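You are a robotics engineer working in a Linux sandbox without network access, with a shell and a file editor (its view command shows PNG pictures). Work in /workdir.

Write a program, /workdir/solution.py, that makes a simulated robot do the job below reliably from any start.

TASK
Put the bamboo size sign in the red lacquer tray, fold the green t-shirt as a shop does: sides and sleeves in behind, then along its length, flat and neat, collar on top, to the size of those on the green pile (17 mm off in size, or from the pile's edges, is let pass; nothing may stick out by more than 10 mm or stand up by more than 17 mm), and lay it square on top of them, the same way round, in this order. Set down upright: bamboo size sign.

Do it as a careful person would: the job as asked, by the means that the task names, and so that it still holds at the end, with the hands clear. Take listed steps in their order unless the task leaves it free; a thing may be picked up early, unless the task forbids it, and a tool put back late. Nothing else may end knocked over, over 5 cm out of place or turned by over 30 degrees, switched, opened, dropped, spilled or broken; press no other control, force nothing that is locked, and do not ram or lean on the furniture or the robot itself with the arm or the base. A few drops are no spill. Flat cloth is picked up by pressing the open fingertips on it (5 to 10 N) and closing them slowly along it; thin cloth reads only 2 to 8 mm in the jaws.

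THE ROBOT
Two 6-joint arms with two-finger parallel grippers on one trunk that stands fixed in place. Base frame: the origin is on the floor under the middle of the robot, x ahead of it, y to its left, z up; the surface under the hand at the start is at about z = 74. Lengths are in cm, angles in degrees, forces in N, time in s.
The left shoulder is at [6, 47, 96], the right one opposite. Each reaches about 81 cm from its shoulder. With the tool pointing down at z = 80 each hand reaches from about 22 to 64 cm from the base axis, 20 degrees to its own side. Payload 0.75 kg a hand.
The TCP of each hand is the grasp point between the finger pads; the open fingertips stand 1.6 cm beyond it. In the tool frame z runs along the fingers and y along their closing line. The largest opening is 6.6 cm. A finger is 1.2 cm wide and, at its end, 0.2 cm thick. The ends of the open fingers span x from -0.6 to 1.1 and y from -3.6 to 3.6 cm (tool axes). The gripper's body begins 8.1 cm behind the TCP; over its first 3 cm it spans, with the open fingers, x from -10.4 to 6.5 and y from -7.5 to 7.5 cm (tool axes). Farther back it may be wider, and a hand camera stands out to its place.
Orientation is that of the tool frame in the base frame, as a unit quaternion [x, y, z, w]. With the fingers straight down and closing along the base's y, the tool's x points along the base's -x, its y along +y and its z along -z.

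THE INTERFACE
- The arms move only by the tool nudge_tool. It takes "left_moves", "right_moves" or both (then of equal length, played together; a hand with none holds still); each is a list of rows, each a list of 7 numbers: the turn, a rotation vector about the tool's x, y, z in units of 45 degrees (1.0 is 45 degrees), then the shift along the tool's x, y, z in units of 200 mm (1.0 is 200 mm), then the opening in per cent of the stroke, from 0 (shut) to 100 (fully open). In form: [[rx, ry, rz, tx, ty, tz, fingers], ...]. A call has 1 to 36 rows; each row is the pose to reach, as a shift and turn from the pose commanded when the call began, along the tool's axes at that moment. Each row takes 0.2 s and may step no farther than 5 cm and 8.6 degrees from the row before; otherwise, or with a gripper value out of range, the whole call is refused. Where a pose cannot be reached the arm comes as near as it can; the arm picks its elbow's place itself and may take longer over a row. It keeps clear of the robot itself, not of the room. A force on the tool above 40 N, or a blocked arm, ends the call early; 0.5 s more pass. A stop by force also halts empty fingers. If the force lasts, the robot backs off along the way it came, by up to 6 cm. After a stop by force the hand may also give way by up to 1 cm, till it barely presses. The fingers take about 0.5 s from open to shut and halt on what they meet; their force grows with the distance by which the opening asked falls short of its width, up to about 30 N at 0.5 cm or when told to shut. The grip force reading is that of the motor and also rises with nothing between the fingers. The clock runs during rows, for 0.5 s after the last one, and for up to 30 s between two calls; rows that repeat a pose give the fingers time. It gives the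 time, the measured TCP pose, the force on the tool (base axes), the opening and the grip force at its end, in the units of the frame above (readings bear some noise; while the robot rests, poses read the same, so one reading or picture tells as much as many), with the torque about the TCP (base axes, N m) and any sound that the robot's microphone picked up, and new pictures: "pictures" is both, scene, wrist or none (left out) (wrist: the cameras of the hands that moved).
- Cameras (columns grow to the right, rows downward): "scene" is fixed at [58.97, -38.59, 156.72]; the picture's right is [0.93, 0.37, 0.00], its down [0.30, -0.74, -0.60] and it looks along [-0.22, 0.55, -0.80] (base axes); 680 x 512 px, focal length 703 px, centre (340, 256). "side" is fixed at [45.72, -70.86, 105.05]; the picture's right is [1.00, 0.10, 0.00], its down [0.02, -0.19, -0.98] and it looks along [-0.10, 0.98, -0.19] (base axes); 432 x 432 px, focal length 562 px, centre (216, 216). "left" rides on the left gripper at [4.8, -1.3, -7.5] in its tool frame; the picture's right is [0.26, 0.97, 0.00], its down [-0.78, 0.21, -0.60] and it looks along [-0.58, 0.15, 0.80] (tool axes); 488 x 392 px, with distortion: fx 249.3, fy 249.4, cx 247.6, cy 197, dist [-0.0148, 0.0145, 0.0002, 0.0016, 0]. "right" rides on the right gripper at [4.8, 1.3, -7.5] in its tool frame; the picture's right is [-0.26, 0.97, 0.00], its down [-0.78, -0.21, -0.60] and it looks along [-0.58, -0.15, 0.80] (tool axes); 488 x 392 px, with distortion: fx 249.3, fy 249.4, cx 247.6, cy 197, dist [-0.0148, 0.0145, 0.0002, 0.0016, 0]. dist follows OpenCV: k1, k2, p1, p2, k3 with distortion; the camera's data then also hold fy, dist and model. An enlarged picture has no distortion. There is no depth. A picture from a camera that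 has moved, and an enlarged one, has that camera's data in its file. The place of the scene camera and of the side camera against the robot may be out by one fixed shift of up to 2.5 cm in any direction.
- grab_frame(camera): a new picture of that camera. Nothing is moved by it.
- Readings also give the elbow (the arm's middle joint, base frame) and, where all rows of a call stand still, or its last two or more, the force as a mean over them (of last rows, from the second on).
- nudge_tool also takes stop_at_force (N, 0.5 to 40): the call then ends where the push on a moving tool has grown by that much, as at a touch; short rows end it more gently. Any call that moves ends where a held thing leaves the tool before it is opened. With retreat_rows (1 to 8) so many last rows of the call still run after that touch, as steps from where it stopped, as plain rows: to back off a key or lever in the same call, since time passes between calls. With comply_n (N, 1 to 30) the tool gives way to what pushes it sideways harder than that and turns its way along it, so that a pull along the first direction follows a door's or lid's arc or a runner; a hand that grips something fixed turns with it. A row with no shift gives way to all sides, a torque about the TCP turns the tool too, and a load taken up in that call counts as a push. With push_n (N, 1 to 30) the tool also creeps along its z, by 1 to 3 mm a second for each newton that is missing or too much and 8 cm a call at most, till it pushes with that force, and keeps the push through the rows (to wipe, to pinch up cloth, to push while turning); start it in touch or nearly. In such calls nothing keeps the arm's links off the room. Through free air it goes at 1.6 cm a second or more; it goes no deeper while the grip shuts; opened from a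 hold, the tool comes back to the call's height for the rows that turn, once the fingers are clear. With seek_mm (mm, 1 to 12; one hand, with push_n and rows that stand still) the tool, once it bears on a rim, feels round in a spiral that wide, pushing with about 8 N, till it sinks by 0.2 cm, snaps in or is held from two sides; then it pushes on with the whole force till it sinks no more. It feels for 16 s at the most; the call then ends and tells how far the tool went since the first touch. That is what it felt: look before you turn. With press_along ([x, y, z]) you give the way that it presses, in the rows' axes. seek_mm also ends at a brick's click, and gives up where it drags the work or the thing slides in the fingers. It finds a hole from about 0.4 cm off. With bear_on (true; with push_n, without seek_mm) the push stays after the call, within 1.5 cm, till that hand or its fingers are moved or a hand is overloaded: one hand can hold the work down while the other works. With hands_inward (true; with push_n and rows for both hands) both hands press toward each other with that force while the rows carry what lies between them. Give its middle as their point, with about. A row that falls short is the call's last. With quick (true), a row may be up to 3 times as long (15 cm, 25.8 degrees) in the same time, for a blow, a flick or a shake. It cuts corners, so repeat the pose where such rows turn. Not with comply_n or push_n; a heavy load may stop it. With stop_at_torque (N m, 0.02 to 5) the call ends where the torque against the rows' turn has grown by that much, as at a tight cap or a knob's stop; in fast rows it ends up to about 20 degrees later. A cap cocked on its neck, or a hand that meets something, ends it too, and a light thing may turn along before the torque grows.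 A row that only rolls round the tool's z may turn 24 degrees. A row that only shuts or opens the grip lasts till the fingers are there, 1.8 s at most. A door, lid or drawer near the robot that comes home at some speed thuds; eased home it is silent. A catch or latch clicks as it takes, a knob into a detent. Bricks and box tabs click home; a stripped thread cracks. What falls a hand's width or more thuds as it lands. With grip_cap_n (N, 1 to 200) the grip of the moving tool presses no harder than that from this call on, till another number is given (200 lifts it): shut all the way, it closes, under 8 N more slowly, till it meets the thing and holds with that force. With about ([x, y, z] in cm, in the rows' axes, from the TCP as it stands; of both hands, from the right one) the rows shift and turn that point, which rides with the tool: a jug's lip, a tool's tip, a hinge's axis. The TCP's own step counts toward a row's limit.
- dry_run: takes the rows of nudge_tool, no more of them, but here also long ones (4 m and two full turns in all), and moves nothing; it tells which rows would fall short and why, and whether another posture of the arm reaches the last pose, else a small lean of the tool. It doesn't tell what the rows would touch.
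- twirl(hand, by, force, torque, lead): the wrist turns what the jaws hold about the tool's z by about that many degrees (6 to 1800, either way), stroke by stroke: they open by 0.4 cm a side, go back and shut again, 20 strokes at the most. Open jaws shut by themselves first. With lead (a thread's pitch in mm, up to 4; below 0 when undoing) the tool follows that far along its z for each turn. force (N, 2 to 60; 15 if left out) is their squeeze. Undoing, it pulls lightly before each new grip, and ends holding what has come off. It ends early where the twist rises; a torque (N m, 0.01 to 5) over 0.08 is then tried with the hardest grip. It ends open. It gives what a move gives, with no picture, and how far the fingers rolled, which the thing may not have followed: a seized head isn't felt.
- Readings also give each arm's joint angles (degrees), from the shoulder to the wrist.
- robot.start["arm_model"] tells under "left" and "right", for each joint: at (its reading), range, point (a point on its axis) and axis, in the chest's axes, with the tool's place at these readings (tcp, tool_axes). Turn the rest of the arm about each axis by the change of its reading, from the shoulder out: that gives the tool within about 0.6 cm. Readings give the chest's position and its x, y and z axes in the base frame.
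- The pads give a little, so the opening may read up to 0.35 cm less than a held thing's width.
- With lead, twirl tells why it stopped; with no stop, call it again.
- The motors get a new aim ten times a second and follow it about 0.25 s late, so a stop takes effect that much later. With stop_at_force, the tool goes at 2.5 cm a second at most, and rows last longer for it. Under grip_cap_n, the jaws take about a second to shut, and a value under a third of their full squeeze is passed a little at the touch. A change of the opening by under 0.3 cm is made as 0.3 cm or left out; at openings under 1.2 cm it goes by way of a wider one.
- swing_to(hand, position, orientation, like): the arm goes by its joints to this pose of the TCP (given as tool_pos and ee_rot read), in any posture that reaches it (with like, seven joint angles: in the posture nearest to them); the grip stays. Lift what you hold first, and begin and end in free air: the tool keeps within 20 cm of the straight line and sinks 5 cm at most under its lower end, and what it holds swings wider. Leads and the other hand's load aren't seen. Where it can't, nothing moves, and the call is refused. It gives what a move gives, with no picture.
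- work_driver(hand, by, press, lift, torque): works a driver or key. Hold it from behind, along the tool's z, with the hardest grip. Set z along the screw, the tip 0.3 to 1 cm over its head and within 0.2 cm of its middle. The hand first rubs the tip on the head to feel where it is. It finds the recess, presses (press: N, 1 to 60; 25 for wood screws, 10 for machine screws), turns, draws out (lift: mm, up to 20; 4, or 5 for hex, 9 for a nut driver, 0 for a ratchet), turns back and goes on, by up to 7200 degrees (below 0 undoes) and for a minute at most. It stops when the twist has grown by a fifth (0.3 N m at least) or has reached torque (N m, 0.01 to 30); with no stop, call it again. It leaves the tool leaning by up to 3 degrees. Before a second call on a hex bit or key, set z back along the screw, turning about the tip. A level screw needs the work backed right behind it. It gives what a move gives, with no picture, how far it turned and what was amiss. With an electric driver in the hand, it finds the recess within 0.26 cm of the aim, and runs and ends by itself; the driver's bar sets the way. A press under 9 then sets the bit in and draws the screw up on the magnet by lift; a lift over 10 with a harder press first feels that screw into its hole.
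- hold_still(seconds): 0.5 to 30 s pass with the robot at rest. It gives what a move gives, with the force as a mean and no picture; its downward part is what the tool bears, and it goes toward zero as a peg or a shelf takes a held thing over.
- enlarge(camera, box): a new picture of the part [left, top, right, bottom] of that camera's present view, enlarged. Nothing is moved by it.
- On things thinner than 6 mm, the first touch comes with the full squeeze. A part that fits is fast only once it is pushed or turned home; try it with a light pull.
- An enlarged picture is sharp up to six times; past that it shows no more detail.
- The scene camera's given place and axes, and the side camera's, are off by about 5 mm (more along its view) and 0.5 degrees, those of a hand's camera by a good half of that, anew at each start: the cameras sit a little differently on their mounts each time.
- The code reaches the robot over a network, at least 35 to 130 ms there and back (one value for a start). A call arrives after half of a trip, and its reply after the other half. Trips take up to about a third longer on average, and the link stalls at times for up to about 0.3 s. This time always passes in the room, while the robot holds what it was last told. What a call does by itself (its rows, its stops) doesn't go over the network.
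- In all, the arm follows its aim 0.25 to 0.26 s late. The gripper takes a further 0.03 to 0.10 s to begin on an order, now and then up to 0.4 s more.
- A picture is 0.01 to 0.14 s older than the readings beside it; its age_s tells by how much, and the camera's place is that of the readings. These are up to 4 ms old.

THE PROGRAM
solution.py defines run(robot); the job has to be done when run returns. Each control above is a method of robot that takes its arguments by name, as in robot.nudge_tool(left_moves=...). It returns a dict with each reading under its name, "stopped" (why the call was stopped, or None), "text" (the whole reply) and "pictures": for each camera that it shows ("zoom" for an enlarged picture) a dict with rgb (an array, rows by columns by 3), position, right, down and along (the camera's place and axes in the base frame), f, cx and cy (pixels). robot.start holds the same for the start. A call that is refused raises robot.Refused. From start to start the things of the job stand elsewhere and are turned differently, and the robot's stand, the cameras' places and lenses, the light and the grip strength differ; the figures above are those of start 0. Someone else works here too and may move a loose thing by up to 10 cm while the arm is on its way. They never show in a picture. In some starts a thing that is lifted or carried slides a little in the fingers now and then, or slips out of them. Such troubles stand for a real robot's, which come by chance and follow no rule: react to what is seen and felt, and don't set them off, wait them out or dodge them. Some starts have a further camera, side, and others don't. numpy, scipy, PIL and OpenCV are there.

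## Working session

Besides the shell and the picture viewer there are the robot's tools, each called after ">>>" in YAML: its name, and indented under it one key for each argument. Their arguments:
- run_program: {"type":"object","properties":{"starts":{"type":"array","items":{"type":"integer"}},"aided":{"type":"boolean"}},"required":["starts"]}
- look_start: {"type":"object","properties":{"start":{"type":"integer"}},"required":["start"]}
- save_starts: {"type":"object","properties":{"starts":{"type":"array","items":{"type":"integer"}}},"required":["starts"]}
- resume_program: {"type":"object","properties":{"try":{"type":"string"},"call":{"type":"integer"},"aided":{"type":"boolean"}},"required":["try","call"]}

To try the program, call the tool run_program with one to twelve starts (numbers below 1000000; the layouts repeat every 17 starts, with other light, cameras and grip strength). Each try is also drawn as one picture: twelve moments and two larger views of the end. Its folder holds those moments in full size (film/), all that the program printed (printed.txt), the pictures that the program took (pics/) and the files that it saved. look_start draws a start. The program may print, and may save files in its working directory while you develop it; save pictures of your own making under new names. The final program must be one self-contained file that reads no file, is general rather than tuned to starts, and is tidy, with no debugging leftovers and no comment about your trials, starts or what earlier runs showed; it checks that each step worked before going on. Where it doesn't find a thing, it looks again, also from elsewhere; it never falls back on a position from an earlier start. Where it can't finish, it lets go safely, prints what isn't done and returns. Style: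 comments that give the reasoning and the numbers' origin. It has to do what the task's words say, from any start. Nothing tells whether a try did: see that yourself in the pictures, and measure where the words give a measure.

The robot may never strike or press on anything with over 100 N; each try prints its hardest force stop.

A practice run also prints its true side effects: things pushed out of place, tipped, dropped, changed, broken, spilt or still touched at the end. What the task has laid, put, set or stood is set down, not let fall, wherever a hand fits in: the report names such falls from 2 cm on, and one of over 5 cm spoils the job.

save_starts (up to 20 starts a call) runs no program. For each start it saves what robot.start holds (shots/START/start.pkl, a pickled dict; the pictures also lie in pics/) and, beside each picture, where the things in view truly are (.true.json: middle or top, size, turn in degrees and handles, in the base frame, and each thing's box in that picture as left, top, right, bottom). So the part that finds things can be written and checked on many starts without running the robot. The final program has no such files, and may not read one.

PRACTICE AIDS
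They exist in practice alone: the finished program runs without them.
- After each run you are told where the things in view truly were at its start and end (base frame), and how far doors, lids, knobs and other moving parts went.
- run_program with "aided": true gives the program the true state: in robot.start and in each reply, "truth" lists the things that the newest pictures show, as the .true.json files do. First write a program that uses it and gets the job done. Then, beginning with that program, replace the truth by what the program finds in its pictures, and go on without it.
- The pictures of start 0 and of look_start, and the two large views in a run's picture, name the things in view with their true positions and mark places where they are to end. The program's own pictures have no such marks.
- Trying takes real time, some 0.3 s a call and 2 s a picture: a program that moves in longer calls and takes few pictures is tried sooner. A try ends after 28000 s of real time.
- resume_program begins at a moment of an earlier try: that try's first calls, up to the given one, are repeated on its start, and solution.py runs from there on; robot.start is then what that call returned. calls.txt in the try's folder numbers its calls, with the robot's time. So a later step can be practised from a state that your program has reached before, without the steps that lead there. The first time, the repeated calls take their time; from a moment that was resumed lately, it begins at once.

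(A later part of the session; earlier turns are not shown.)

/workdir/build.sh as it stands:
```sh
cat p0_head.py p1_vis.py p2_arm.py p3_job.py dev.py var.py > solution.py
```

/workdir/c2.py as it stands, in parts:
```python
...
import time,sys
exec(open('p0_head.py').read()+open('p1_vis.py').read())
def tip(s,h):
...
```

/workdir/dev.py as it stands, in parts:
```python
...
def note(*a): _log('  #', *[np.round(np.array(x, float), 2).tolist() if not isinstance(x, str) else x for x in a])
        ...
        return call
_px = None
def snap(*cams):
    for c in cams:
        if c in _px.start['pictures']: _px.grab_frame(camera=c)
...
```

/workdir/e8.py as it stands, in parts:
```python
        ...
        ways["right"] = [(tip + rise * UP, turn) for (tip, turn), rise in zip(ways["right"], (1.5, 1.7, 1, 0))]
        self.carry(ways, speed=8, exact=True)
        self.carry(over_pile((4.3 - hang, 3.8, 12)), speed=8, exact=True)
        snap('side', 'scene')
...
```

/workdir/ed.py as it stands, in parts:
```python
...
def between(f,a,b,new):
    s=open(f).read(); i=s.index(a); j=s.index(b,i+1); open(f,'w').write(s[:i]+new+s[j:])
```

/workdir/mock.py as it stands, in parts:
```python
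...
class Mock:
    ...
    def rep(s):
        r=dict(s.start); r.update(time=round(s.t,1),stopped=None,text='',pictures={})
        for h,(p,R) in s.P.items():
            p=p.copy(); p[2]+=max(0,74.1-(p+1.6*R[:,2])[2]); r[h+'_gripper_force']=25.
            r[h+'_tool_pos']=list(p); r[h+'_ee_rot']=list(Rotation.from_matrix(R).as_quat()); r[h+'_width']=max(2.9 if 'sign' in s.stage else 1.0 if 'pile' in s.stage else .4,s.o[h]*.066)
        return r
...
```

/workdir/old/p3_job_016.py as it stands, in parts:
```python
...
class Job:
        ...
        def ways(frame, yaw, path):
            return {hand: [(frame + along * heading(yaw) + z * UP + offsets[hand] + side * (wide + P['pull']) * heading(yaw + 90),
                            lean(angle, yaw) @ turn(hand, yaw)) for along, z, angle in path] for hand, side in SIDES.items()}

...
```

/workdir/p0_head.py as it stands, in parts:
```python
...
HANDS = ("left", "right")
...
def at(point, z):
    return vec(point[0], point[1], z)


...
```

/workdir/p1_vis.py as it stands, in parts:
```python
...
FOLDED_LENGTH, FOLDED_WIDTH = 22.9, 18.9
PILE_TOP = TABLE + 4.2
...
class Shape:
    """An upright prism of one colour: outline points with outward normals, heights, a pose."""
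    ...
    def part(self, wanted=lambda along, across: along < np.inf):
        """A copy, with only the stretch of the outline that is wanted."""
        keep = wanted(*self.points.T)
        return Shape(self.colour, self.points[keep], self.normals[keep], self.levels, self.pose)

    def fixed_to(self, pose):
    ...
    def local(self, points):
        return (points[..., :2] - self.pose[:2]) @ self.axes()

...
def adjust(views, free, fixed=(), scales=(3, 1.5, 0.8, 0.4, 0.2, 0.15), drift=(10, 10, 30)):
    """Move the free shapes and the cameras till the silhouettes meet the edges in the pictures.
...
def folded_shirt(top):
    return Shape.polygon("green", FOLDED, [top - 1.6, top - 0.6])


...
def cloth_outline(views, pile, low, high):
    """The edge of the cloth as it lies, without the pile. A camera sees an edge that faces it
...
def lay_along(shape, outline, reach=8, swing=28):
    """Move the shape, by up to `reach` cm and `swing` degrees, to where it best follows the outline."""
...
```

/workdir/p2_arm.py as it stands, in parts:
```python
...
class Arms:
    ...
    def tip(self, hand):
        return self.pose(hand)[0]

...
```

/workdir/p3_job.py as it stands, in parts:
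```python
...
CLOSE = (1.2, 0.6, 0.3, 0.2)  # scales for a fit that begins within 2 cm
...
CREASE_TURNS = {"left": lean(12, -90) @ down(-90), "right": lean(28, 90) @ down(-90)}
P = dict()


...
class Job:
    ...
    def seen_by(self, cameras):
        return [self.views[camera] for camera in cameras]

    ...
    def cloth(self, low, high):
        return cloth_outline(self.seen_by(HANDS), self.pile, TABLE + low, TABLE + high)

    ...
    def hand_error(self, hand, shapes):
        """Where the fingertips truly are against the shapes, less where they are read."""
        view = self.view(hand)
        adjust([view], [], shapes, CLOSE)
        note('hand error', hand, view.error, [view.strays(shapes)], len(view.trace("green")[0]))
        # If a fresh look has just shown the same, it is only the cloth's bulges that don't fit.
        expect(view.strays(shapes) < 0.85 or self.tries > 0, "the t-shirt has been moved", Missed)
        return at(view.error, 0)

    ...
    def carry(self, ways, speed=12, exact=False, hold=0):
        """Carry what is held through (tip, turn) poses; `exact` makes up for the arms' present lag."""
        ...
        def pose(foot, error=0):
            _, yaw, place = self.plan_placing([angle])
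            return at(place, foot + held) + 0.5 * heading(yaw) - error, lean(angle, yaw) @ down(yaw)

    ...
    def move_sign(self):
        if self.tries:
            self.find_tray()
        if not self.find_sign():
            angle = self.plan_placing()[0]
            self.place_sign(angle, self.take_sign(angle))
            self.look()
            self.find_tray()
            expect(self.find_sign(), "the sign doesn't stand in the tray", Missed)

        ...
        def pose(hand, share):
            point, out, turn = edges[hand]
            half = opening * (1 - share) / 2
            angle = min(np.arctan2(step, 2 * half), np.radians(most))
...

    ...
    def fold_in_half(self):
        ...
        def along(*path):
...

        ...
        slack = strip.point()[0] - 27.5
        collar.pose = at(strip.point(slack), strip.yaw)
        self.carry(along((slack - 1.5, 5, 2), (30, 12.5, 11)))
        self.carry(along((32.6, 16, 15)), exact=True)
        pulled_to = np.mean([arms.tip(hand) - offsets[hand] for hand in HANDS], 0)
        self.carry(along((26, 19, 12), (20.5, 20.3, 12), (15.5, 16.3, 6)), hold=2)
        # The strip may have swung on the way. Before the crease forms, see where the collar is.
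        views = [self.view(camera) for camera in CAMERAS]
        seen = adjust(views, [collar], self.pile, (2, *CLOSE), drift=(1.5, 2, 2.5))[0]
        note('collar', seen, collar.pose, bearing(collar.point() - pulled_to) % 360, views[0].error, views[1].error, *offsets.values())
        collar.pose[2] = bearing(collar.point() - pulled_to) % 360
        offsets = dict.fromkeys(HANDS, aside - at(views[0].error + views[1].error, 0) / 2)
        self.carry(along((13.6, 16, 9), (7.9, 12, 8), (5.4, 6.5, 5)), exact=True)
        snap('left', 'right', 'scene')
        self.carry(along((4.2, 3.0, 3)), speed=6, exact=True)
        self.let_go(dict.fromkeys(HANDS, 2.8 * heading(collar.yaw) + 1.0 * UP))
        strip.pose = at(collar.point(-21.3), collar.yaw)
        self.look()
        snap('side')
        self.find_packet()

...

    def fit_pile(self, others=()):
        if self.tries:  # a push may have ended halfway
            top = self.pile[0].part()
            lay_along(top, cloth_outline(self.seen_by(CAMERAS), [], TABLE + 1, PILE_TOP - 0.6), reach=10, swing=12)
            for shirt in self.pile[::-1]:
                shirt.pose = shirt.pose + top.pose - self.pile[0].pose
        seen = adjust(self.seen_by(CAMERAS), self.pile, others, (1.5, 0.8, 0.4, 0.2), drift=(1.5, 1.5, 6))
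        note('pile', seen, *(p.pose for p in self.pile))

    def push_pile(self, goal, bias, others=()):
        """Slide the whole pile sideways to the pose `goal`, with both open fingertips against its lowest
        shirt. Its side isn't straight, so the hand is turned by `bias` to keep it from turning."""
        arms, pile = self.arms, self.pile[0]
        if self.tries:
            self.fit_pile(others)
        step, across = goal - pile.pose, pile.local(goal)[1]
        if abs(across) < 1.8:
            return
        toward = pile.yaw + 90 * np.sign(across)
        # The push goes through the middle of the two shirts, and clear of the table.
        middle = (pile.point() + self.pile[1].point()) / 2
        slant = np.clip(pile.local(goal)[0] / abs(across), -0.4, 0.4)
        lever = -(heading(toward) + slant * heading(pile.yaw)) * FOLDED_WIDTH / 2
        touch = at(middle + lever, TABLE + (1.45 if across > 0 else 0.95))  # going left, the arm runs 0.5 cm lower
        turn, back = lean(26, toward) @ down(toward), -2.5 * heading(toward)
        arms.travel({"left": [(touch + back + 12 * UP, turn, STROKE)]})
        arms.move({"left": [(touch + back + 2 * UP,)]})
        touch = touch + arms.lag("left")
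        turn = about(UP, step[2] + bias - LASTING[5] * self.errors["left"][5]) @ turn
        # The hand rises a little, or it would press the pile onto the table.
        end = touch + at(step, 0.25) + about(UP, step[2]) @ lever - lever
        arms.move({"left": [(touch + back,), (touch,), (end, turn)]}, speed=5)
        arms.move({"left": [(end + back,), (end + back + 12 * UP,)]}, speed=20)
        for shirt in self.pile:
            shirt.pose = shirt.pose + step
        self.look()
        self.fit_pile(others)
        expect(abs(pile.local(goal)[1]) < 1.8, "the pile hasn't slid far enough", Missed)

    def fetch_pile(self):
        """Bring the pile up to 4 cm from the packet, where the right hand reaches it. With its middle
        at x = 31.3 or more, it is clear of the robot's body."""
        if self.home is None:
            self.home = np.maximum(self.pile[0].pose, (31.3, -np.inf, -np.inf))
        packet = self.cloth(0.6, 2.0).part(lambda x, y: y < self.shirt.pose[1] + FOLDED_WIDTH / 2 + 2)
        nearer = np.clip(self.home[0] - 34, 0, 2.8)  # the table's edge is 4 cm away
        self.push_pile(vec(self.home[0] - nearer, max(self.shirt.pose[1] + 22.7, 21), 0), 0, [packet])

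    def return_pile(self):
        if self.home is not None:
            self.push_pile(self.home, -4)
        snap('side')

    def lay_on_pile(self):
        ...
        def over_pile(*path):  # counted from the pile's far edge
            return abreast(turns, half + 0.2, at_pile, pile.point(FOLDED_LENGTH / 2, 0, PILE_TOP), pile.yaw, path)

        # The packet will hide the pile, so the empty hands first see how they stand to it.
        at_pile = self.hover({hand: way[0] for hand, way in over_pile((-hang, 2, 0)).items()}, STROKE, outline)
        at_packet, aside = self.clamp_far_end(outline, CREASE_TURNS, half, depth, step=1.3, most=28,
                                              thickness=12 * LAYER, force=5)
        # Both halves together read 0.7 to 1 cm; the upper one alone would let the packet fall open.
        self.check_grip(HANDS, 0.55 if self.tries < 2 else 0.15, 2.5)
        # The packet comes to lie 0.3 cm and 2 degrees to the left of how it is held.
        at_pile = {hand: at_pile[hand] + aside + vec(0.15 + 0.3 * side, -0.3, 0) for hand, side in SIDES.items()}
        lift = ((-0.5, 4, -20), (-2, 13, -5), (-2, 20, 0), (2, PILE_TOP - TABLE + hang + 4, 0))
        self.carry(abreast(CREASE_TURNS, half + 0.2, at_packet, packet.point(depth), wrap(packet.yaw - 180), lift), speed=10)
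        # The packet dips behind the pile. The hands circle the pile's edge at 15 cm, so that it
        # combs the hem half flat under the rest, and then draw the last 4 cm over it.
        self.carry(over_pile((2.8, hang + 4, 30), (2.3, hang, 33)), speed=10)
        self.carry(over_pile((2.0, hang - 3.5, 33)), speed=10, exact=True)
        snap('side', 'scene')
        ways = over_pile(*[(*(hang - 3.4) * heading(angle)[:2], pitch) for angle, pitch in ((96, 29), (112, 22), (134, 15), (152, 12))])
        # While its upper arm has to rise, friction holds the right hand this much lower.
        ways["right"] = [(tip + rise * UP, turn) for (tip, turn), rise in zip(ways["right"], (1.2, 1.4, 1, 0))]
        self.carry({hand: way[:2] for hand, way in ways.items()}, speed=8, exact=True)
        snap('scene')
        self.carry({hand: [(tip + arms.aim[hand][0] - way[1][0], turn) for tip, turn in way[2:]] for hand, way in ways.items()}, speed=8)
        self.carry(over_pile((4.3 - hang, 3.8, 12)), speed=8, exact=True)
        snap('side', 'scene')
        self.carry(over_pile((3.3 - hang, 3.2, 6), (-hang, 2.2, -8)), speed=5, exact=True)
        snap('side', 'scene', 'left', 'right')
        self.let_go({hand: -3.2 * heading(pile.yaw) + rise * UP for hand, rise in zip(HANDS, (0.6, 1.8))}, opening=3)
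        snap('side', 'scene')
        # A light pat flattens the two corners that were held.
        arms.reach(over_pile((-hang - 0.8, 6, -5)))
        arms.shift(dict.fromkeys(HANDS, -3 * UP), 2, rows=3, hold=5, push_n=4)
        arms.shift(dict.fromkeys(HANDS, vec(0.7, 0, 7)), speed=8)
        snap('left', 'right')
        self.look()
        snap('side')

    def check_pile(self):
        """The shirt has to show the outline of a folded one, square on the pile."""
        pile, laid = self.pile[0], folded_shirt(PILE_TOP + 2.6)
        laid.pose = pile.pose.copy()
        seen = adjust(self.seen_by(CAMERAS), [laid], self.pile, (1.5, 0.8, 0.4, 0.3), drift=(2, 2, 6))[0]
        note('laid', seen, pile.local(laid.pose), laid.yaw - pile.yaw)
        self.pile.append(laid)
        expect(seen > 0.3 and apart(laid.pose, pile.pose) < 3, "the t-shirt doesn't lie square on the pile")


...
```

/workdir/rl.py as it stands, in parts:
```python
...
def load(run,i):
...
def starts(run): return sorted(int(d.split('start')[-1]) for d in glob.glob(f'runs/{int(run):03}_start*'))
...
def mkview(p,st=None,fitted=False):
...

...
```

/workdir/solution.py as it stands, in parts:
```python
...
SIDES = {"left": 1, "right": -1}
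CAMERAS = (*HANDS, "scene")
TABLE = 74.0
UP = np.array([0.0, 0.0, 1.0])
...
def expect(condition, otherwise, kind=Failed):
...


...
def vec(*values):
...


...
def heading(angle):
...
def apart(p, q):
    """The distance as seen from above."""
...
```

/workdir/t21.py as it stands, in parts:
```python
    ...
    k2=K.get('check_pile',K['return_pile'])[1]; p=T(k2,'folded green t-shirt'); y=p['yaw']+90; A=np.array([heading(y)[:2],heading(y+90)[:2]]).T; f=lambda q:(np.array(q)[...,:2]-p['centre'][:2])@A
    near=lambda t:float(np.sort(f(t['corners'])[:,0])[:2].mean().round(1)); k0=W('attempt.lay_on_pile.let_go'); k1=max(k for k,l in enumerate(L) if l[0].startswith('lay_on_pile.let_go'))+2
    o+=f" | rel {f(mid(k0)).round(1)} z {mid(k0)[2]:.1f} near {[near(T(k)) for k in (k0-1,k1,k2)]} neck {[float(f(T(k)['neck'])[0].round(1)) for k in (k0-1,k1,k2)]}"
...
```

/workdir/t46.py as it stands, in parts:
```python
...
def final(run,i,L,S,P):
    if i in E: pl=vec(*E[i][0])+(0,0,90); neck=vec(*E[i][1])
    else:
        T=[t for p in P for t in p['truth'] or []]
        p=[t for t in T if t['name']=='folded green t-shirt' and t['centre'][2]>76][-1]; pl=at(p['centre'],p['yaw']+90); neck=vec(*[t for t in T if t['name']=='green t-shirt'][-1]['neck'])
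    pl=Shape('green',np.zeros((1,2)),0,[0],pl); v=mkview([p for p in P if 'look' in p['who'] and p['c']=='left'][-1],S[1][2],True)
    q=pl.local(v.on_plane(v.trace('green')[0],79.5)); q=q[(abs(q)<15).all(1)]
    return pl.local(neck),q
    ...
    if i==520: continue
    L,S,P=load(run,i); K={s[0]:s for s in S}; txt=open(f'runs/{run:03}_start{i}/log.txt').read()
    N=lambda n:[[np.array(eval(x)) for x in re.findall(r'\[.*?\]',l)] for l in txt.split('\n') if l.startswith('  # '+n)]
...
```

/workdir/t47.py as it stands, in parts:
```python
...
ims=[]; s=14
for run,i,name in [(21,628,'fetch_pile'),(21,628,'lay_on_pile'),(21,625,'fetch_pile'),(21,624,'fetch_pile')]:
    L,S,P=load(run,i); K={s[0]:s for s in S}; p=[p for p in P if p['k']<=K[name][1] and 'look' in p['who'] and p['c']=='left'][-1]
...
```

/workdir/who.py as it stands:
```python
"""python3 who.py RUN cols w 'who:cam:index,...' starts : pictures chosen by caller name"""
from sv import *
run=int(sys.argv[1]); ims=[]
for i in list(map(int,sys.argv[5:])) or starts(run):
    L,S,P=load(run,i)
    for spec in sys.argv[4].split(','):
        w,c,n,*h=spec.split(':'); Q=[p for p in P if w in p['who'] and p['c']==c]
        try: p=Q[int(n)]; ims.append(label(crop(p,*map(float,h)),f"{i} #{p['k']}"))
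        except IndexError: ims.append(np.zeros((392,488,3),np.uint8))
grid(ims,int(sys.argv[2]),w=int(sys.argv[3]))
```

View /workdir/v/a.jpg

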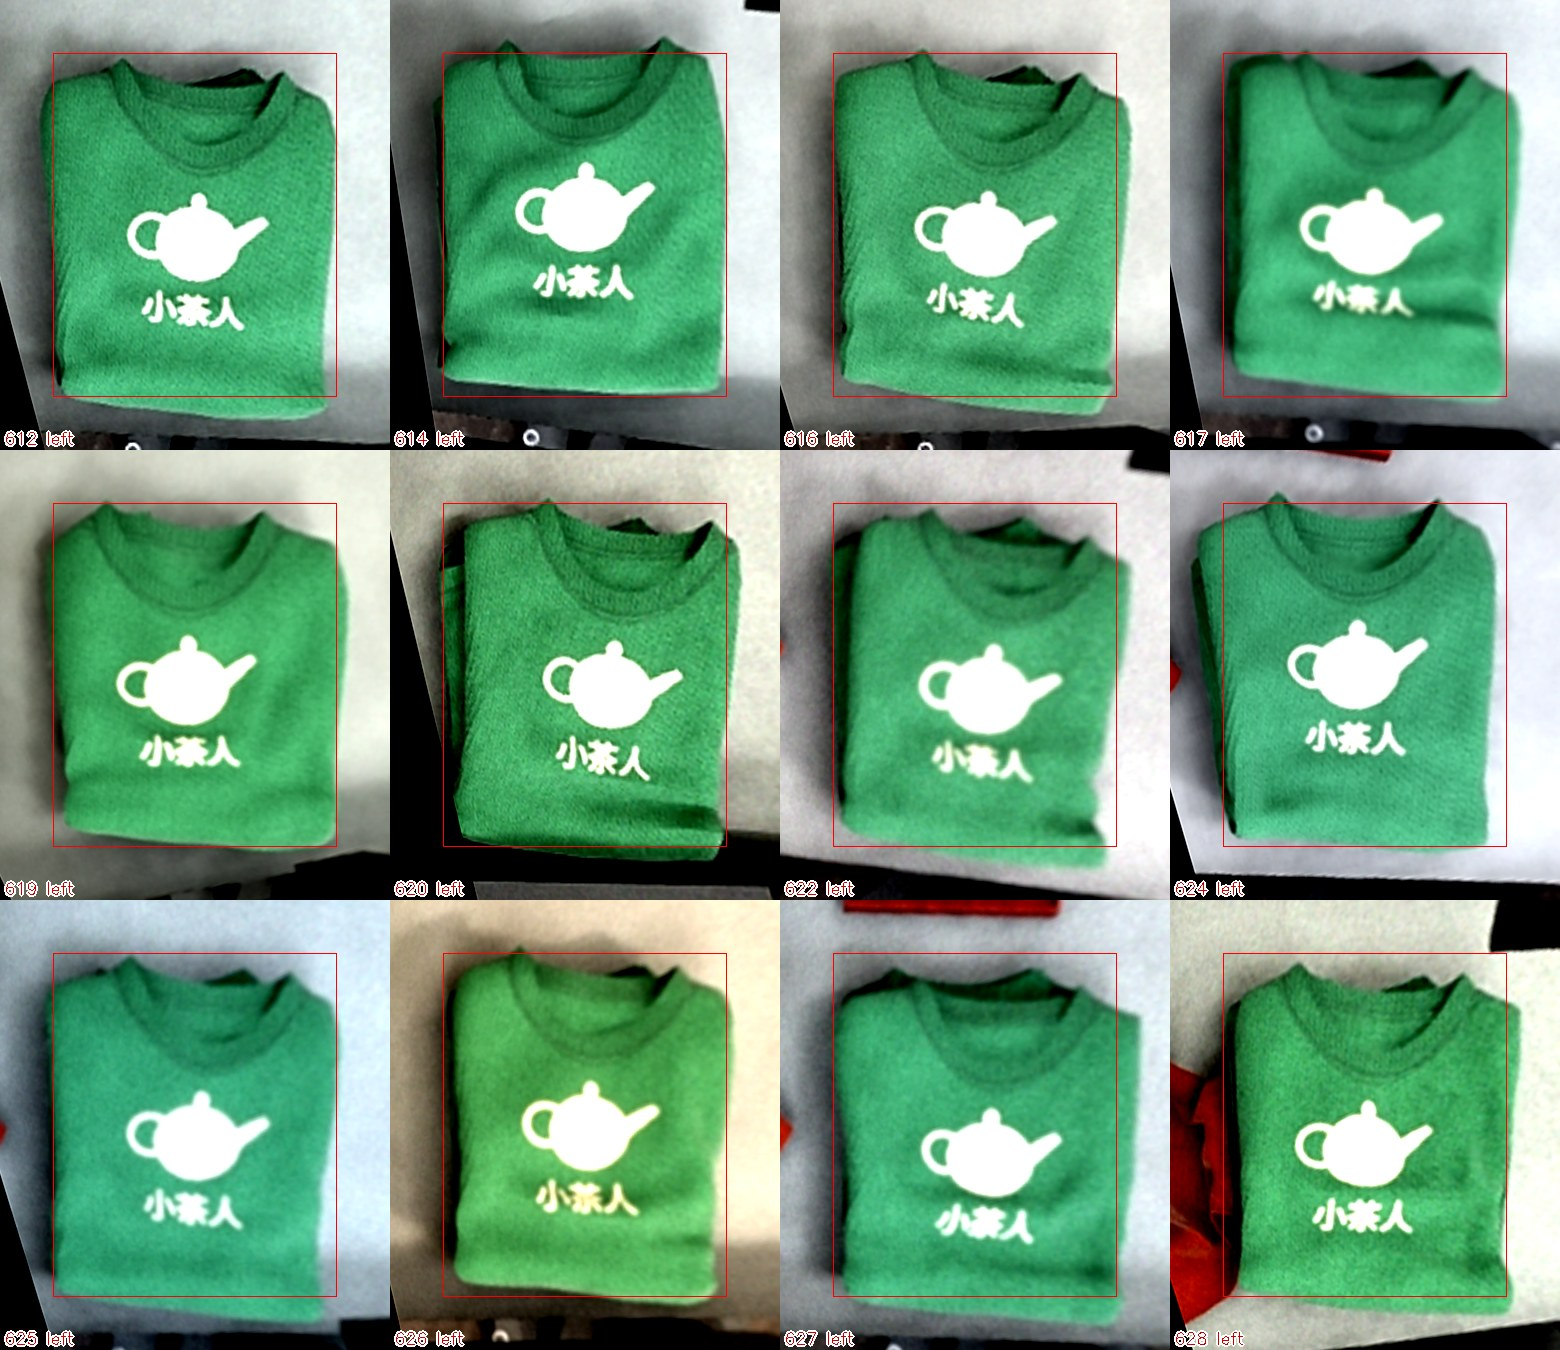

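```bash
cd /workdir && cat > t48.py <<'EOF'
from rl import *
import re
np.set_printoptions(suppress=True,linewidth=220,precision=2)
R=[]
for run in map(int,sys.argv[1:]):
  for i in starts(run):
    L,S,P=load(run,i); K={s[0]:s for s in S}; txt=open(f'runs/{run:03}_start{i}/log.txt').read()
    if 'check_pile' not in K: continue
    N=lambda n:[[np.array(eval(x)) for x in re.findall(r'\[.*?\]',l)] for l in txt.split('\n') if l.startswith('  # '+n)]
    def T(k,n='green t-shirt'): return [t for p in P if p['k']<=k for t in p['truth'] or [] if t['name']==n and (n[0]=='g' or t['centre'][2]>76)][-1]
    fr=lambda p:Shape('green',np.zeros((1,2)),0,[0],at(p['centre'],p['yaw']+90))
    p0=fr(T(K['lay_on_pile'][1],'folded green t-shirt')); p1=fr(T(1e9,'folded green t-shirt')); est=K['lay_on_pile'][2]['poses'][3]
    t=T(1e9); c=p1.local(np.array(t['corners'])); FL,NL,NR,FR=c[np.argsort(np.arctan2(*(c-c.mean(0)).T[::-1])%(2*np.pi))]
    he=[h[0] for h in N('hand error')[-4:]]; g=N('grips')[-1]
    r=[l[2] for l in L if l[0].endswith('lay_on_pile.let_go')][-1]; h=[p0.local(tip(r,H)+at(e,0)) for H,e in zip(HANDS,he)]
    R.append([i,*(est-p0.pose),he[0][0],he[1][0],he[2][0],he[3][0],g[0][0],g[1][0],h[0][0],h[1][0],(h[0][1]+h[1][1])/2,NL[0],NR[0],FL[0],FR[0],(NL[1]+NR[1])/2,(FL[1]+FR[1])/2,run])
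R=np.array(R); names='start dx dy dyaw plx prx klx krx gl gr hl hr hy NL NR FL FR ny fy run'.split(); print(names); print(R[-12:].round(1))
for r in set(R[:,-1]): print(R[R[:,-1]==r].mean(0)); R[R[:,-1]==r]-=R[R[:,-1]==r].mean(0)
print(R.std(0))
def reg(y,*x):
    X=R[:,[names.index(k) for k in x]]; Y=R[:,names.index(y)]; c=np.linalg.lstsq(X,Y,rcond=None)[0]; print(y,x,c,Y.std().round(2),'->',(Y-X@c).std().round(2))
reg('NL','hl'); reg('NR','hr'); reg('NL','hl','gl','plx','klx');reg('NR','hr','gr','prx','krx'); reg('NR','dx','dyaw'); reg('ny','hy'); reg('fy','hy','dyaw')
EOF
python3 t48.py 19 21
```

```text
['start', 'dx', 'dy', 'dyaw', 'plx', 'prx', 'klx', 'krx', 'gl', 'gr', 'hl', 'hr', 'hy', 'NL', 'NR', 'FL', 'FR', 'ny', 'fy', 'run']
[[612.   -0.1   0.2  -0.3   0.2   0.   -0.2  -0.1   4.2   4.2  -7.5  -8.   -0.2 -10.8 -12.4   9.1   8.3   0.3   0.1  21. ]
 [614.    0.3   0.2  -1.1   0.2   0.2   0.2   0.6   4.7   4.2  -7.1  -7.7   0.1 -10.4 -11.1   9.7  10.7   0.4   0.6  21. ]
 [616.    0.1   0.1   0.   -0.2   0.1   0.3   0.2   4.1   4.6  -7.   -7.1  -0.  -10.3 -12.4   9.4   8.2   0.3  -0.2  21. ]
 [617.    0.2  -0.   -0.    0.2   0.2   0.3   0.8   4.2   4.2  -6.4  -6.7  -0.2  -9.8 -12.   10.2   8.    0.1  -0.2  21. ]
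 [619.   -0.1  -0.4   0.5  -0.2  -0.5  -0.1   0.3   4.1   4.1  -6.8  -7.   -0.6 -10.  -10.8   9.    8.5   0.    0.4  21. ]
 [620.    0.7   0.3   0.8   0.4   0.2   0.2   0.6   4.3   4.2  -7.   -7.2  -0.  -10.4 -12.   10.    8.4   0.1  -1.4  21. ]
 [622.    0.    0.2   0.2   0.3  -0.1  -0.1  -0.    4.1   3.9  -7.   -7.3  -0.3  -9.8 -12.7   9.4   7.2   0.3  -1.5  21. ]
 [624.    0.3   0.3  -0.4   0.5   0.4   0.   -0.2   4.2   4.4  -7.   -7.5  -0.1 -11.1 -11.7   8.9   9.7   0.2   1.6  21. ]
 [625.   -0.1   0.6   0.1   0.2   0.6   0.    0.3   4.2   4.5  -7.7  -7.8  -0.1 -10.8 -12.9   8.8   8.    0.1  -0.3  21. ]
 [626.    0.2  -0.1   0.9   0.2   0.5   0.5   0.4   4.2   3.9  -7.2  -7.9  -0.7 -10.2 -11.8   9.9   7.9   0.3  -0.6  21. ]
 [627.   -0.2  -0.5  -0.   -0.1  -0.2   0.1   0.2   4.4   4.4  -7.1  -7.6  -0.6 -11.3 -13.1   8.2   6.9   0.3  -0.7  21. ]
 [628.   -0.1   0.1   0.2  -0.2  -0.4  -0.1   0.5   3.8   4.9  -6.9  -7.4   0.2 -10.6 -12.5   8.8   7.   -0.1  -0.7  21. ]]
[415.5    0.04   0.04   0.04   0.07   0.11   0.17   0.29   4.28   4.42  -7.27  -7.25  -0.2  -10.73 -11.43   9.26   9.58   0.05   0.6   19.  ]
[620.83   0.09   0.07   0.08   0.13   0.08   0.1    0.3    4.22   4.28  -7.05  -7.44  -0.21 -10.46 -12.11   9.28   8.24   0.19  -0.25  21.  ]
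[5.31 0.29 0.25 0.46 0.3  0.29 0.23 0.32 0.22 0.24 0.44 0.47 0.28 0.63 0.71 0.58 1.02 0.42 0.77 0.  ]
NL ('hl',) [0.93] 0.63 -> 0.48
NR ('hr',) [0.64] 0.71 -> 0.64
NL ('hl', 'gl', 'plx', 'klx') [ 0.78  0.7  -0.54  0.51] 0.63 -> 0.44
NR ('hr', 'gr', 'prx', 'krx') [ 0.56  0.03 -0.24  0.42] 0.71 -> 0.63
NR ('dx', 'dyaw') [ 0.57 -0.16] 0.71 -> 0.68
ny ('hy',) [-0.22] 0.42 -> 0.42
fy ('hy', 'dyaw') [ 0.32 -0.73] 0.77 -> 0.68
```

```bash
cd /workdir && python3 t40.py 21 | cut -c1-200; python3 t36.py 21 | head -13; python3 who.py 21 5 330 'lay_on_pile.snap:scene:1:17,lay_on_pile.snap:scene:2:17,lay_on_pile.snap:scene:3:17,lay_on_pile.snap:right:0,lay_on_pile.snap:scene:4:17' 616 622 627
```

```text
612 | n 15.9 -0.9 -2.4 c  0.2 | n 13.3  0.2 -2.9 c  0.8 | n 12.3 -1.1 -0.8 c  0.3 | n  9.1 -0.8  0.2 c  0.3 | n  9.2 -0.8  0.1 c  0.3 | n  9.2 -0.8  0.2 c  0.4 pile  0.0  0.0 0.0
614 | n 15.5 -1.2 -3.7 c -0.7 | n 14.3 -2.3 -3.8 c -1.1 | n 13.5 -1.9 -1.9 c -0.9 | n 10.7 -0.9  0.1 c -0.5 | n 10.7 -0.9  0.1 c -0.5 | n 10.7 -0.9  0.1 c -0.5 pile  0.0  0.0 -1.0
616 | n 14.9 -1.0 -3.0 c -0.0 | n 13.6 -0.8 -3.8 c  0.2 | n 13.2 -1.8 -1.6 c -0.2 | n 10.2 -0.8  0.1 c  0.1 | n  9.4 -1.7  0.1 c -0.0 | n  9.4 -1.7  0.1 c  0.1 pile  0.0  0.0 0.0
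617 | n 15.6  0.1 -2.9 c  0.2 | n 14.0 -1.1 -2.6 c -0.1 | n 13.5 -0.9  0.4 c -0.1 | n  9.2 -1.2  0.9 c -0.1 | n  9.3 -1.3  0.8 c -0.3 | n  9.3 -1.4  0.8 c -0.3 pile -0.1 -0.0 0.0
619 | n 15.4  0.5 -2.5 c -0.0 | n 14.2  0.7 -2.7 c  0.2 | n 13.3 -0.2 -0.1 c -0.3 | n  9.7  1.1  1.0 c  0.1 | n  9.7  1.1  0.9 c  0.0 | n  9.7  1.1  0.9 c  0.1 pile -0.0  0.1 0.0
620 | n 16.1 -1.7 -2.5 c  0.1 | n 14.1 -1.4 -3.2 c  0.5 | n 13.7 -1.9 -1.1 c  0.2 | n  9.6 -3.2  0.4 c -0.3 | n  9.6 -3.2  0.3 c -0.3 | n  9.6 -3.2  0.3 c -0.3 pile -0.1  0.0 0.0
622 | n 15.5 -1.0 -2.7 c -0.2 | n 13.0 -3.1 -2.6 c -0.6 | n 12.0 -3.4 -0.6 c -0.9 | n  8.7 -2.4  0.5 c -0.6 | n  8.7 -2.4  0.4 c -0.5 | n  8.7 -2.5  0.4 c -0.5 pile  0.0  0.0 0.0
624 | n 15.9 -0.6 -2.5 c  0.3 | n 13.5  0.1 -3.7 c  0.9 | n 12.4 -0.8 -2.2 c  0.5 | n 10.3  0.2  0.1 c  0.8 | n 10.4  0.1  0.1 c  0.9 | n 10.4  0.1  0.1 c  0.9 pile  0.0  0.0 0.0
625 | n 15.4  0.8 -2.7 c  0.8 | n 13.2 -0.3 -3.0 c  0.6 | n 12.0 -1.6 -0.9 c -0.0 | n  9.5 -1.5  0.1 c -0.3 | n  9.4 -1.9  0.1 c -0.3 | n  9.4 -1.9  0.1 c -0.2 pile  0.0  0.0 0.0
626 | n 14.4  0.8 -3.5 c  0.5 | n 13.5  0.4 -3.4 c  0.6 | n 13.7 -0.0 -1.4 c  0.2 | n  9.6 -0.8  0.6 c -0.1 | n  9.7 -0.8  0.5 c -0.2 | n  9.6 -0.8  0.5 c -0.2 pile  0.0  0.0 0.0
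627 | n 15.5 -0.4 -1.9 c  0.3 | n 13.8 -0.7 -2.3 c  0.2 | n 12.4 -0.4 -0.4 c  0.2 | n  8.6 -0.7  0.5 c  0.2 | n  8.2 -1.4  0.5 c -0.1 | n  8.2 -1.4  0.5 c  0.0 pile  0.0  0.0 0.0
628 | n 15.7  0.2 -2.5 c -0.6 | n 13.9 -1.7 -2.6 c -0.9 | n 12.9 -1.8 -0.1 c -0.9 | n  9.0 -1.0  1.1 c -0.7 | n  9.0 -1.1  1.0 c -0.8 | n  8.9 -1.0  1.0 c -0.8 pile  0.0  0.0 0.0
612 grip depth 2.8 skew  0.1 aside -0.1 | land -4.3 skew -0.1 aside -0.1 | scissor -0.6 hem past neck -1.0 len 20.8
614 grip depth 3.0 skew -0.2 aside  0.2 | land -4.4 skew  0.1 aside  0.2 | scissor  0.3 hem past neck -1.4 len 20.9
616 grip depth 2.7 skew -0.2 aside  0.4 | land -4.5 skew -0.2 aside  0.5 | scissor -0.5 hem past neck -0.8 len 20.5
617 grip depth 3.0 skew -0.2 aside -0.1 | land -4.2 skew  0.1 aside -0.0 | scissor -0.0 hem past neck  0.2 len 19.4
619 grip depth 2.6 skew -0.6 aside  0.3 | land -4.0 skew -0.1 aside  0.3 | scissor -0.8 hem past neck  0.6 len 19.9
620 grip depth 2.8 skew -0.1 aside  0.3 | land -4.0 skew  0.1 aside  0.3 | scissor -2.1 hem past neck -1.1 len 20.5
622 grip depth 2.8 skew  0.5 aside  0.5 | land -4.3 skew -0.1 aside  0.4 | scissor  0.0 hem past neck  0.8 len 20.2
624 grip depth 2.9 skew  0.0 aside  0.3 | land -4.4 skew  0.0 aside -0.0 | scissor -0.5 hem past neck -0.8 len 20.9
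625 grip depth 2.7 skew  0.0 aside  0.3 | land -4.2 skew -0.0 aside  0.0 | scissor -2.0 hem past neck -1.2 len 20.7
626 grip depth 2.8 skew -0.4 aside -0.0 | land -4.2 skew  0.1 aside -0.1 | scissor -1.5 hem past neck -0.5 len 20.2
627 grip depth 2.8 skew -0.4 aside  0.0 | land -4.4 skew  0.1 aside  0.0 | scissor  0.2 hem past neck -1.4 len 20.4
628 grip depth 2.6 skew -0.4 aside -0.1 | land -4.1 skew -0.1 aside  0.1 | scissor -0.1 hem past neck  0.7 len 20.1
[ 2.79 -0.16  0.16 -4.25 -0.03  0.13 -0.63 -0.49 20.38] [0.12 0.29 0.18 0.15 0.11 0.17 0.79 0.8  0.42]
```

View /workdir/v/a.jpg

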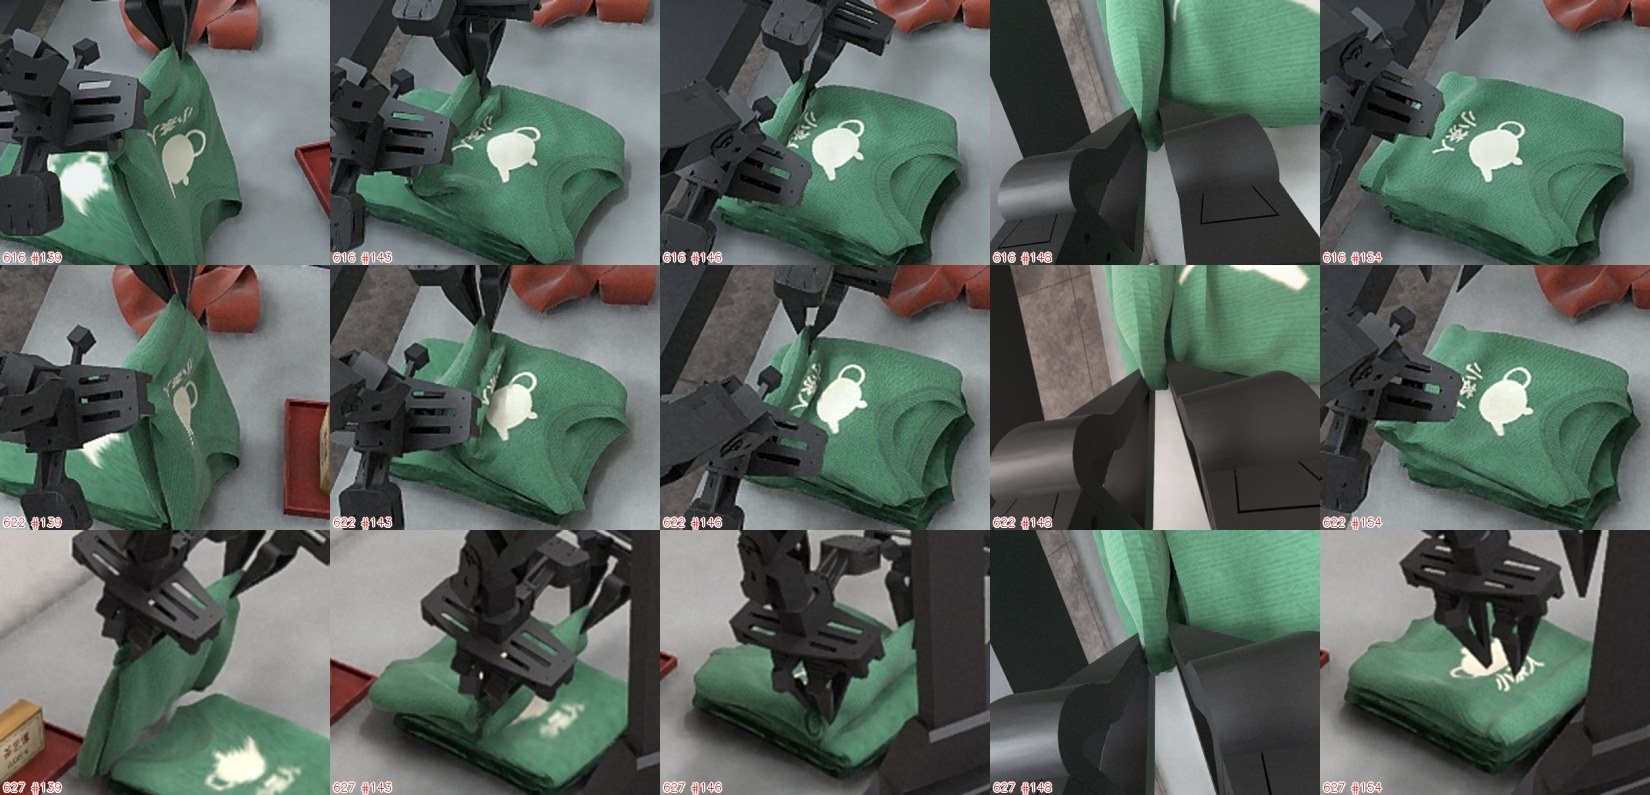

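```bash
cd /workdir && cat > e12.py <<'EOF'
from ed import *
f='p3_job.py'
rep(f,'P = dict()\n','')
rep('dev.py','_px = None\n','_px = None\nP = {}\n')
rep('p1_vis.py','''        keep = wanted(*self.points.T)
''','''        keep = wanted(*self.points.T)
        expect(keep.any(), "a part of the t-shirt is not in sight")
''')
# half fold
rep(f,'''        seen = adjust(views, [collar], self.pile, (2, *CLOSE), drift=(1.5, 2, 2.5))[0]
        note('collar', seen, ''','''        adjust(views, [collar], self.pile, (2, *CLOSE), drift=(1.5, 2, 2.5))
        note('collar', 0, ''')
rep(f,'''        offsets = dict.fromkeys(HANDS, aside - at(views[0].error + views[1].error, 0) / 2)
''','''        # The flap that fell by itself, now on the left, juts out farther than the one that was laid.
        error = at(views[0].error + views[1].error, 0) / 2
        offsets = {hand: aside - error + vec(0.25 * side, 0, 0) for hand, side in SIDES.items()}
''')
rep(f,'along((13.6, 16, 9), (7.9, 12, 8), (5.4, 6.5, 5))','along((13.7, 16, 9), (8.1, 12, 8), (5.6, 6.5, 5))')
rep(f,'along((4.2, 3.0, 3))','along((4.4, 3.0, 3))')
# pile
between(f,'    def fit_pile(','    def push_pile(','''    def find_pile(self, others):
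        """Fit the pile afresh, within 10 cm of where it should be."""
        views, top = self.seen_by(CAMERAS), self.pile[0].part()
        lay_along(top, cloth_outline(views, [], TABLE + 1, PILE_TOP - 0.6), reach=10, swing=12)
        for shirt in self.pile[::-1]:
            shirt.pose = shirt.pose + top.pose - self.pile[0].pose
        seen = adjust(views, self.pile, others, (1.5, 0.8, 0.4, 0.2), drift=(1.5, 1.5, 6))
        note('pile', seen, *(p.pose for p in self.pile))
        expect(max(seen[:len(self.pile)]) > 0.25, "the green pile can't be made out", Missed)

''')
rep(f,'''        if self.tries:
            self.fit_pile(others)
        step''','''        step''')
rep(f,'self.fit_pile(others)','self.find_pile(others)')
rep(f,'''        if self.home is None:
            self.home = np.maximum(self.pile[0].pose, (31.3, -np.inf, -np.inf))
        packet = self.cloth(0.6, 2.0).part(lambda x, y: y < self.shirt.pose[1] + FOLDED_WIDTH / 2 + 2)
''','''        packet = self.cloth(0.6, 2.0).part(lambda x, y: y < self.shirt.pose[1] + FOLDED_WIDTH / 2 + 2)
        self.find_pile([packet])
        if self.home is None:
            self.home = np.maximum(self.pile[0].pose, (31.6, -np.inf, -np.inf))
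''')
rep(f,'x = 31.3 or more','x = 31.6 or more')
rep(f,'''        if self.home is not None:
            self.push_pile(self.home, -4)''','''        if self.tries:
            self.find_pile([])
        if self.home is not None:
            self.push_pile(self.home, -4, [])''')
rep(f,'def push_pile(self, goal, bias, others=()):','def push_pile(self, goal, bias, others):')
rep(f,'''TABLE + (1.45 if across > 0 else 0.95))  # going left, the arm runs 0.5 cm lower''','''TABLE + 1.35)''')
rep(f,'''        # The hand rises a little, or it would press the pile onto the table.
''','''        # The hand comes down aslant, over what lies flat beside the pile. Then it rises a little,
        # or it would press the pile onto the table.
''')
rep(f,'[(touch + back,), (touch,), (end, turn)]','[(touch + 0.4 * back,), (touch,), (end, turn)]')
rep(f,'at(step, 0.25)','at(step, 0.2)')
# laying
rep(f,'''        # The packet comes to lie 0.3 cm and 2 degrees to the left of how it is held.
''','''        # The packet comes to lie half a centimetre nearer and more to the left than it is held.
''')
rep(f,'vec(0.15 + 0.3 * side, -0.3, 0)','vec(0.42 - 0.15 * side, -0.45, 0)')
between(f,"        self.carry({hand: way[:2] for hand, way in ways.items()}, speed=8, exact=True)","        self.carry(over_pile((4.3 - hang","        self.carry(ways, speed=8, exact=True)\n")
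rep(f,'''{hand: -3.2 * heading(pile.yaw) + rise * UP for hand, rise in zip(HANDS, (0.6, 1.8))}, opening=3)''','''{"left": -3.2 * heading(pile.yaw) + 0.6 * UP, "right": -2.8 * heading(pile.yaw) + 2.1 * UP}, opening=3)''')
rep(f,'seen > 0.3 and apart(laid.pose, pile.pose) < 3,','seen > 0.3 and all(abs(pile.local(laid.pose)) < 1.7),')
EOF
python3 e12.py; sh build.sh; python3 mock.py q 0 8 10; cat c2.py | head -12; grep -h '# laid' runs/02*/log.txt | cut -c9- | tr '\n' ';'; cat > t49.py <<'EOF'
from rl import *
G={}; exec(open('solution.py').read(),G); G['note']=lambda *a:LOG.append(a)
R=[]
for run in map(int,sys.argv[1:]):
  for i in starts(run):
    L,S,P=load(run,i); K={s[0]:s for s in S}; row=[]
    for name,off in (('fetch_pile',0),('lay_on_pile',0),('fetch_pile',vec(6,-5,0))):
        LOG=[]; j=G['Job'].__new__(G['Job']); j.pile=[folded_shirt(PILE_TOP),folded_shirt(PILE_TOP-2.1)]
        for s,p in zip(j.pile,K[name][2]['poses'][3:]): s.pose=p+off
        j.views={c:mkview([p for p in P if p['k']<=K[name][1] and 'look' in p['who'] and p['c']==c][-1],S[1][2],True) for c in CAMERAS}
        pk=j.cloth(.6,2).part(lambda x,y:y<K[name][2]['poses'][0][1]+11.45); j.find_pile([pk])
        t=[t for p in P if p['k']<=K[name][1] for t in p['truth'] or [] if t['name']=='folded green t-shirt' and t['centre'][2]>76][-1]
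        row+=[*(j.pile[0].pose-at(t['centre'],t['yaw']+90)),max(LOG[-1][1][:2])]
    R.append(row)
np.set_printoptions(suppress=True,linewidth=200,precision=2); R=np.array(R); print(); print(np.array([R.mean(0),R.std(0),R.min(0),R.max(0)]))
EOF
python3 t49.py 19 21
```

```text
0 sim time 174 {'move_sign l wall': 1.3, 'turn_strip l platform': 1.7, 'fold_in_half l table': 0.9, 'fold_in_half r table': 1.5, 'lay_on_pile hands': 1.7, 'lay_on_pile l pile': 1.0}
8 sim time 174 {'turn_shirt l platform': 1.1, 'turn_shirt r platform': 1.3, 'turn_strip l platform': 1.7, 'fold_in_half l table': 0.9, 'fold_in_half r table': 1.5, 'fetch_pile l platform': 1.7, 'lay_on_pile hands': 1.7, 'lay_on_pile l jump': 1.8, 'lay_on_pile l pile': 1.7}
10 sim time 173 {'fold_in_half l table': 0.9, 'fold_in_half l pile': 0.5, 'fold_in_half r table': 1.5, 'lay_on_pile hands': 1.7, 'lay_on_pile l pile': 0.7}
from c1 import S,truth,get,start
from PIL import Image
import time,sys
exec(open('p0_head.py').read()+open('p1_vis.py').read())
def tip(s,h):
    return np.array(s[h+'_tool_pos'])+1.6*Rotation.from_quat(s[h+'_ee_rot']).as_matrix()[:,2]
def true_shapes(T):
    sh,p1,p0,tr,sg=flat_shirt(),folded_shirt(PILE_TOP),folded_shirt(PILE_TOP-2.1),tray_shape(),sign_shape(PILE_TOP)
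    t=get(T,'green t-shirt'); c=np.array(t['own_corners']); O=(c[0]+c[1])/2; sh.pose=vec(O[0],O[1],bearing(np.array(t['neck'])-O))
    F=sorted((t for t in T if t['name']=='folded green t-shirt'),key=lambda t:-t['centre'][2])
    for s,t in zip((p1,p0),F): s.pose=vec(*t['centre'][:2],t['yaw']+90)
    for s,n in ((tr,'lacquer tray'),(sg,'bamboo size sign')):
 0.77 [0.92, 0.17] -2.11; 0.68 [-0.4, 0.11] -0.09; 0.53 [-0.36, -0.76] -2.31; 0.53 [-0.26, -0.77] -3.68; 0.67 [-1.31, -0.02] -3.43; 0.83 [-0.59, 0.49] -3.24; 0.68 [0.21, -0.1] -0.94; 0.72 [-0.79, 0.54] -2.82; 0.59 [3.23, -0.21] -1.97; 0.78 [-0.65, 0.2] -2.03; 0.82 [-0.2, -0.12] -5.65; 0.83 [-1.33, 0.09] -1.73; 0.77 [-1.18, 0.36] -1.82; 0.76 [1.01, -0.57] 2.24; 0.72 [-0.32, 0.14] -1.91; 0.72 [-0.48, -0.52] -5.59; 0.72 [-0.19, -0.1] -2.69; 0.61 [-0.27, -0.69] -5.8; 0.75 [-1.12, -0.69] -5.03; 0.81 [-0.46, 0.89] -0.14; 0.73 [-1.05, -0.27] -2.78; 0.78 [-0.4, -0.01] -4.13; 0.69 [-1.58, -0.47] -5.55; 0.73 [-0.95, -0.68] -4.66;
[[ 0.1   0.06  0.38  0.84  0.07  0.06 -0.08  0.85  0.1   0.06  0.38  0.84]
 [ 0.31  0.27  0.36  0.08  0.29  0.25  0.53  0.06  0.31  0.27  0.36  0.08]
 [-0.36 -0.56 -0.64  0.63 -0.39 -0.56 -1.55  0.7  -0.36 -0.56 -0.64  0.63]
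 [ 0.85  0.69  1.11  1.    0.74  0.66  1.11  0.97  0.85  0.69  1.11  1.  ]]
```

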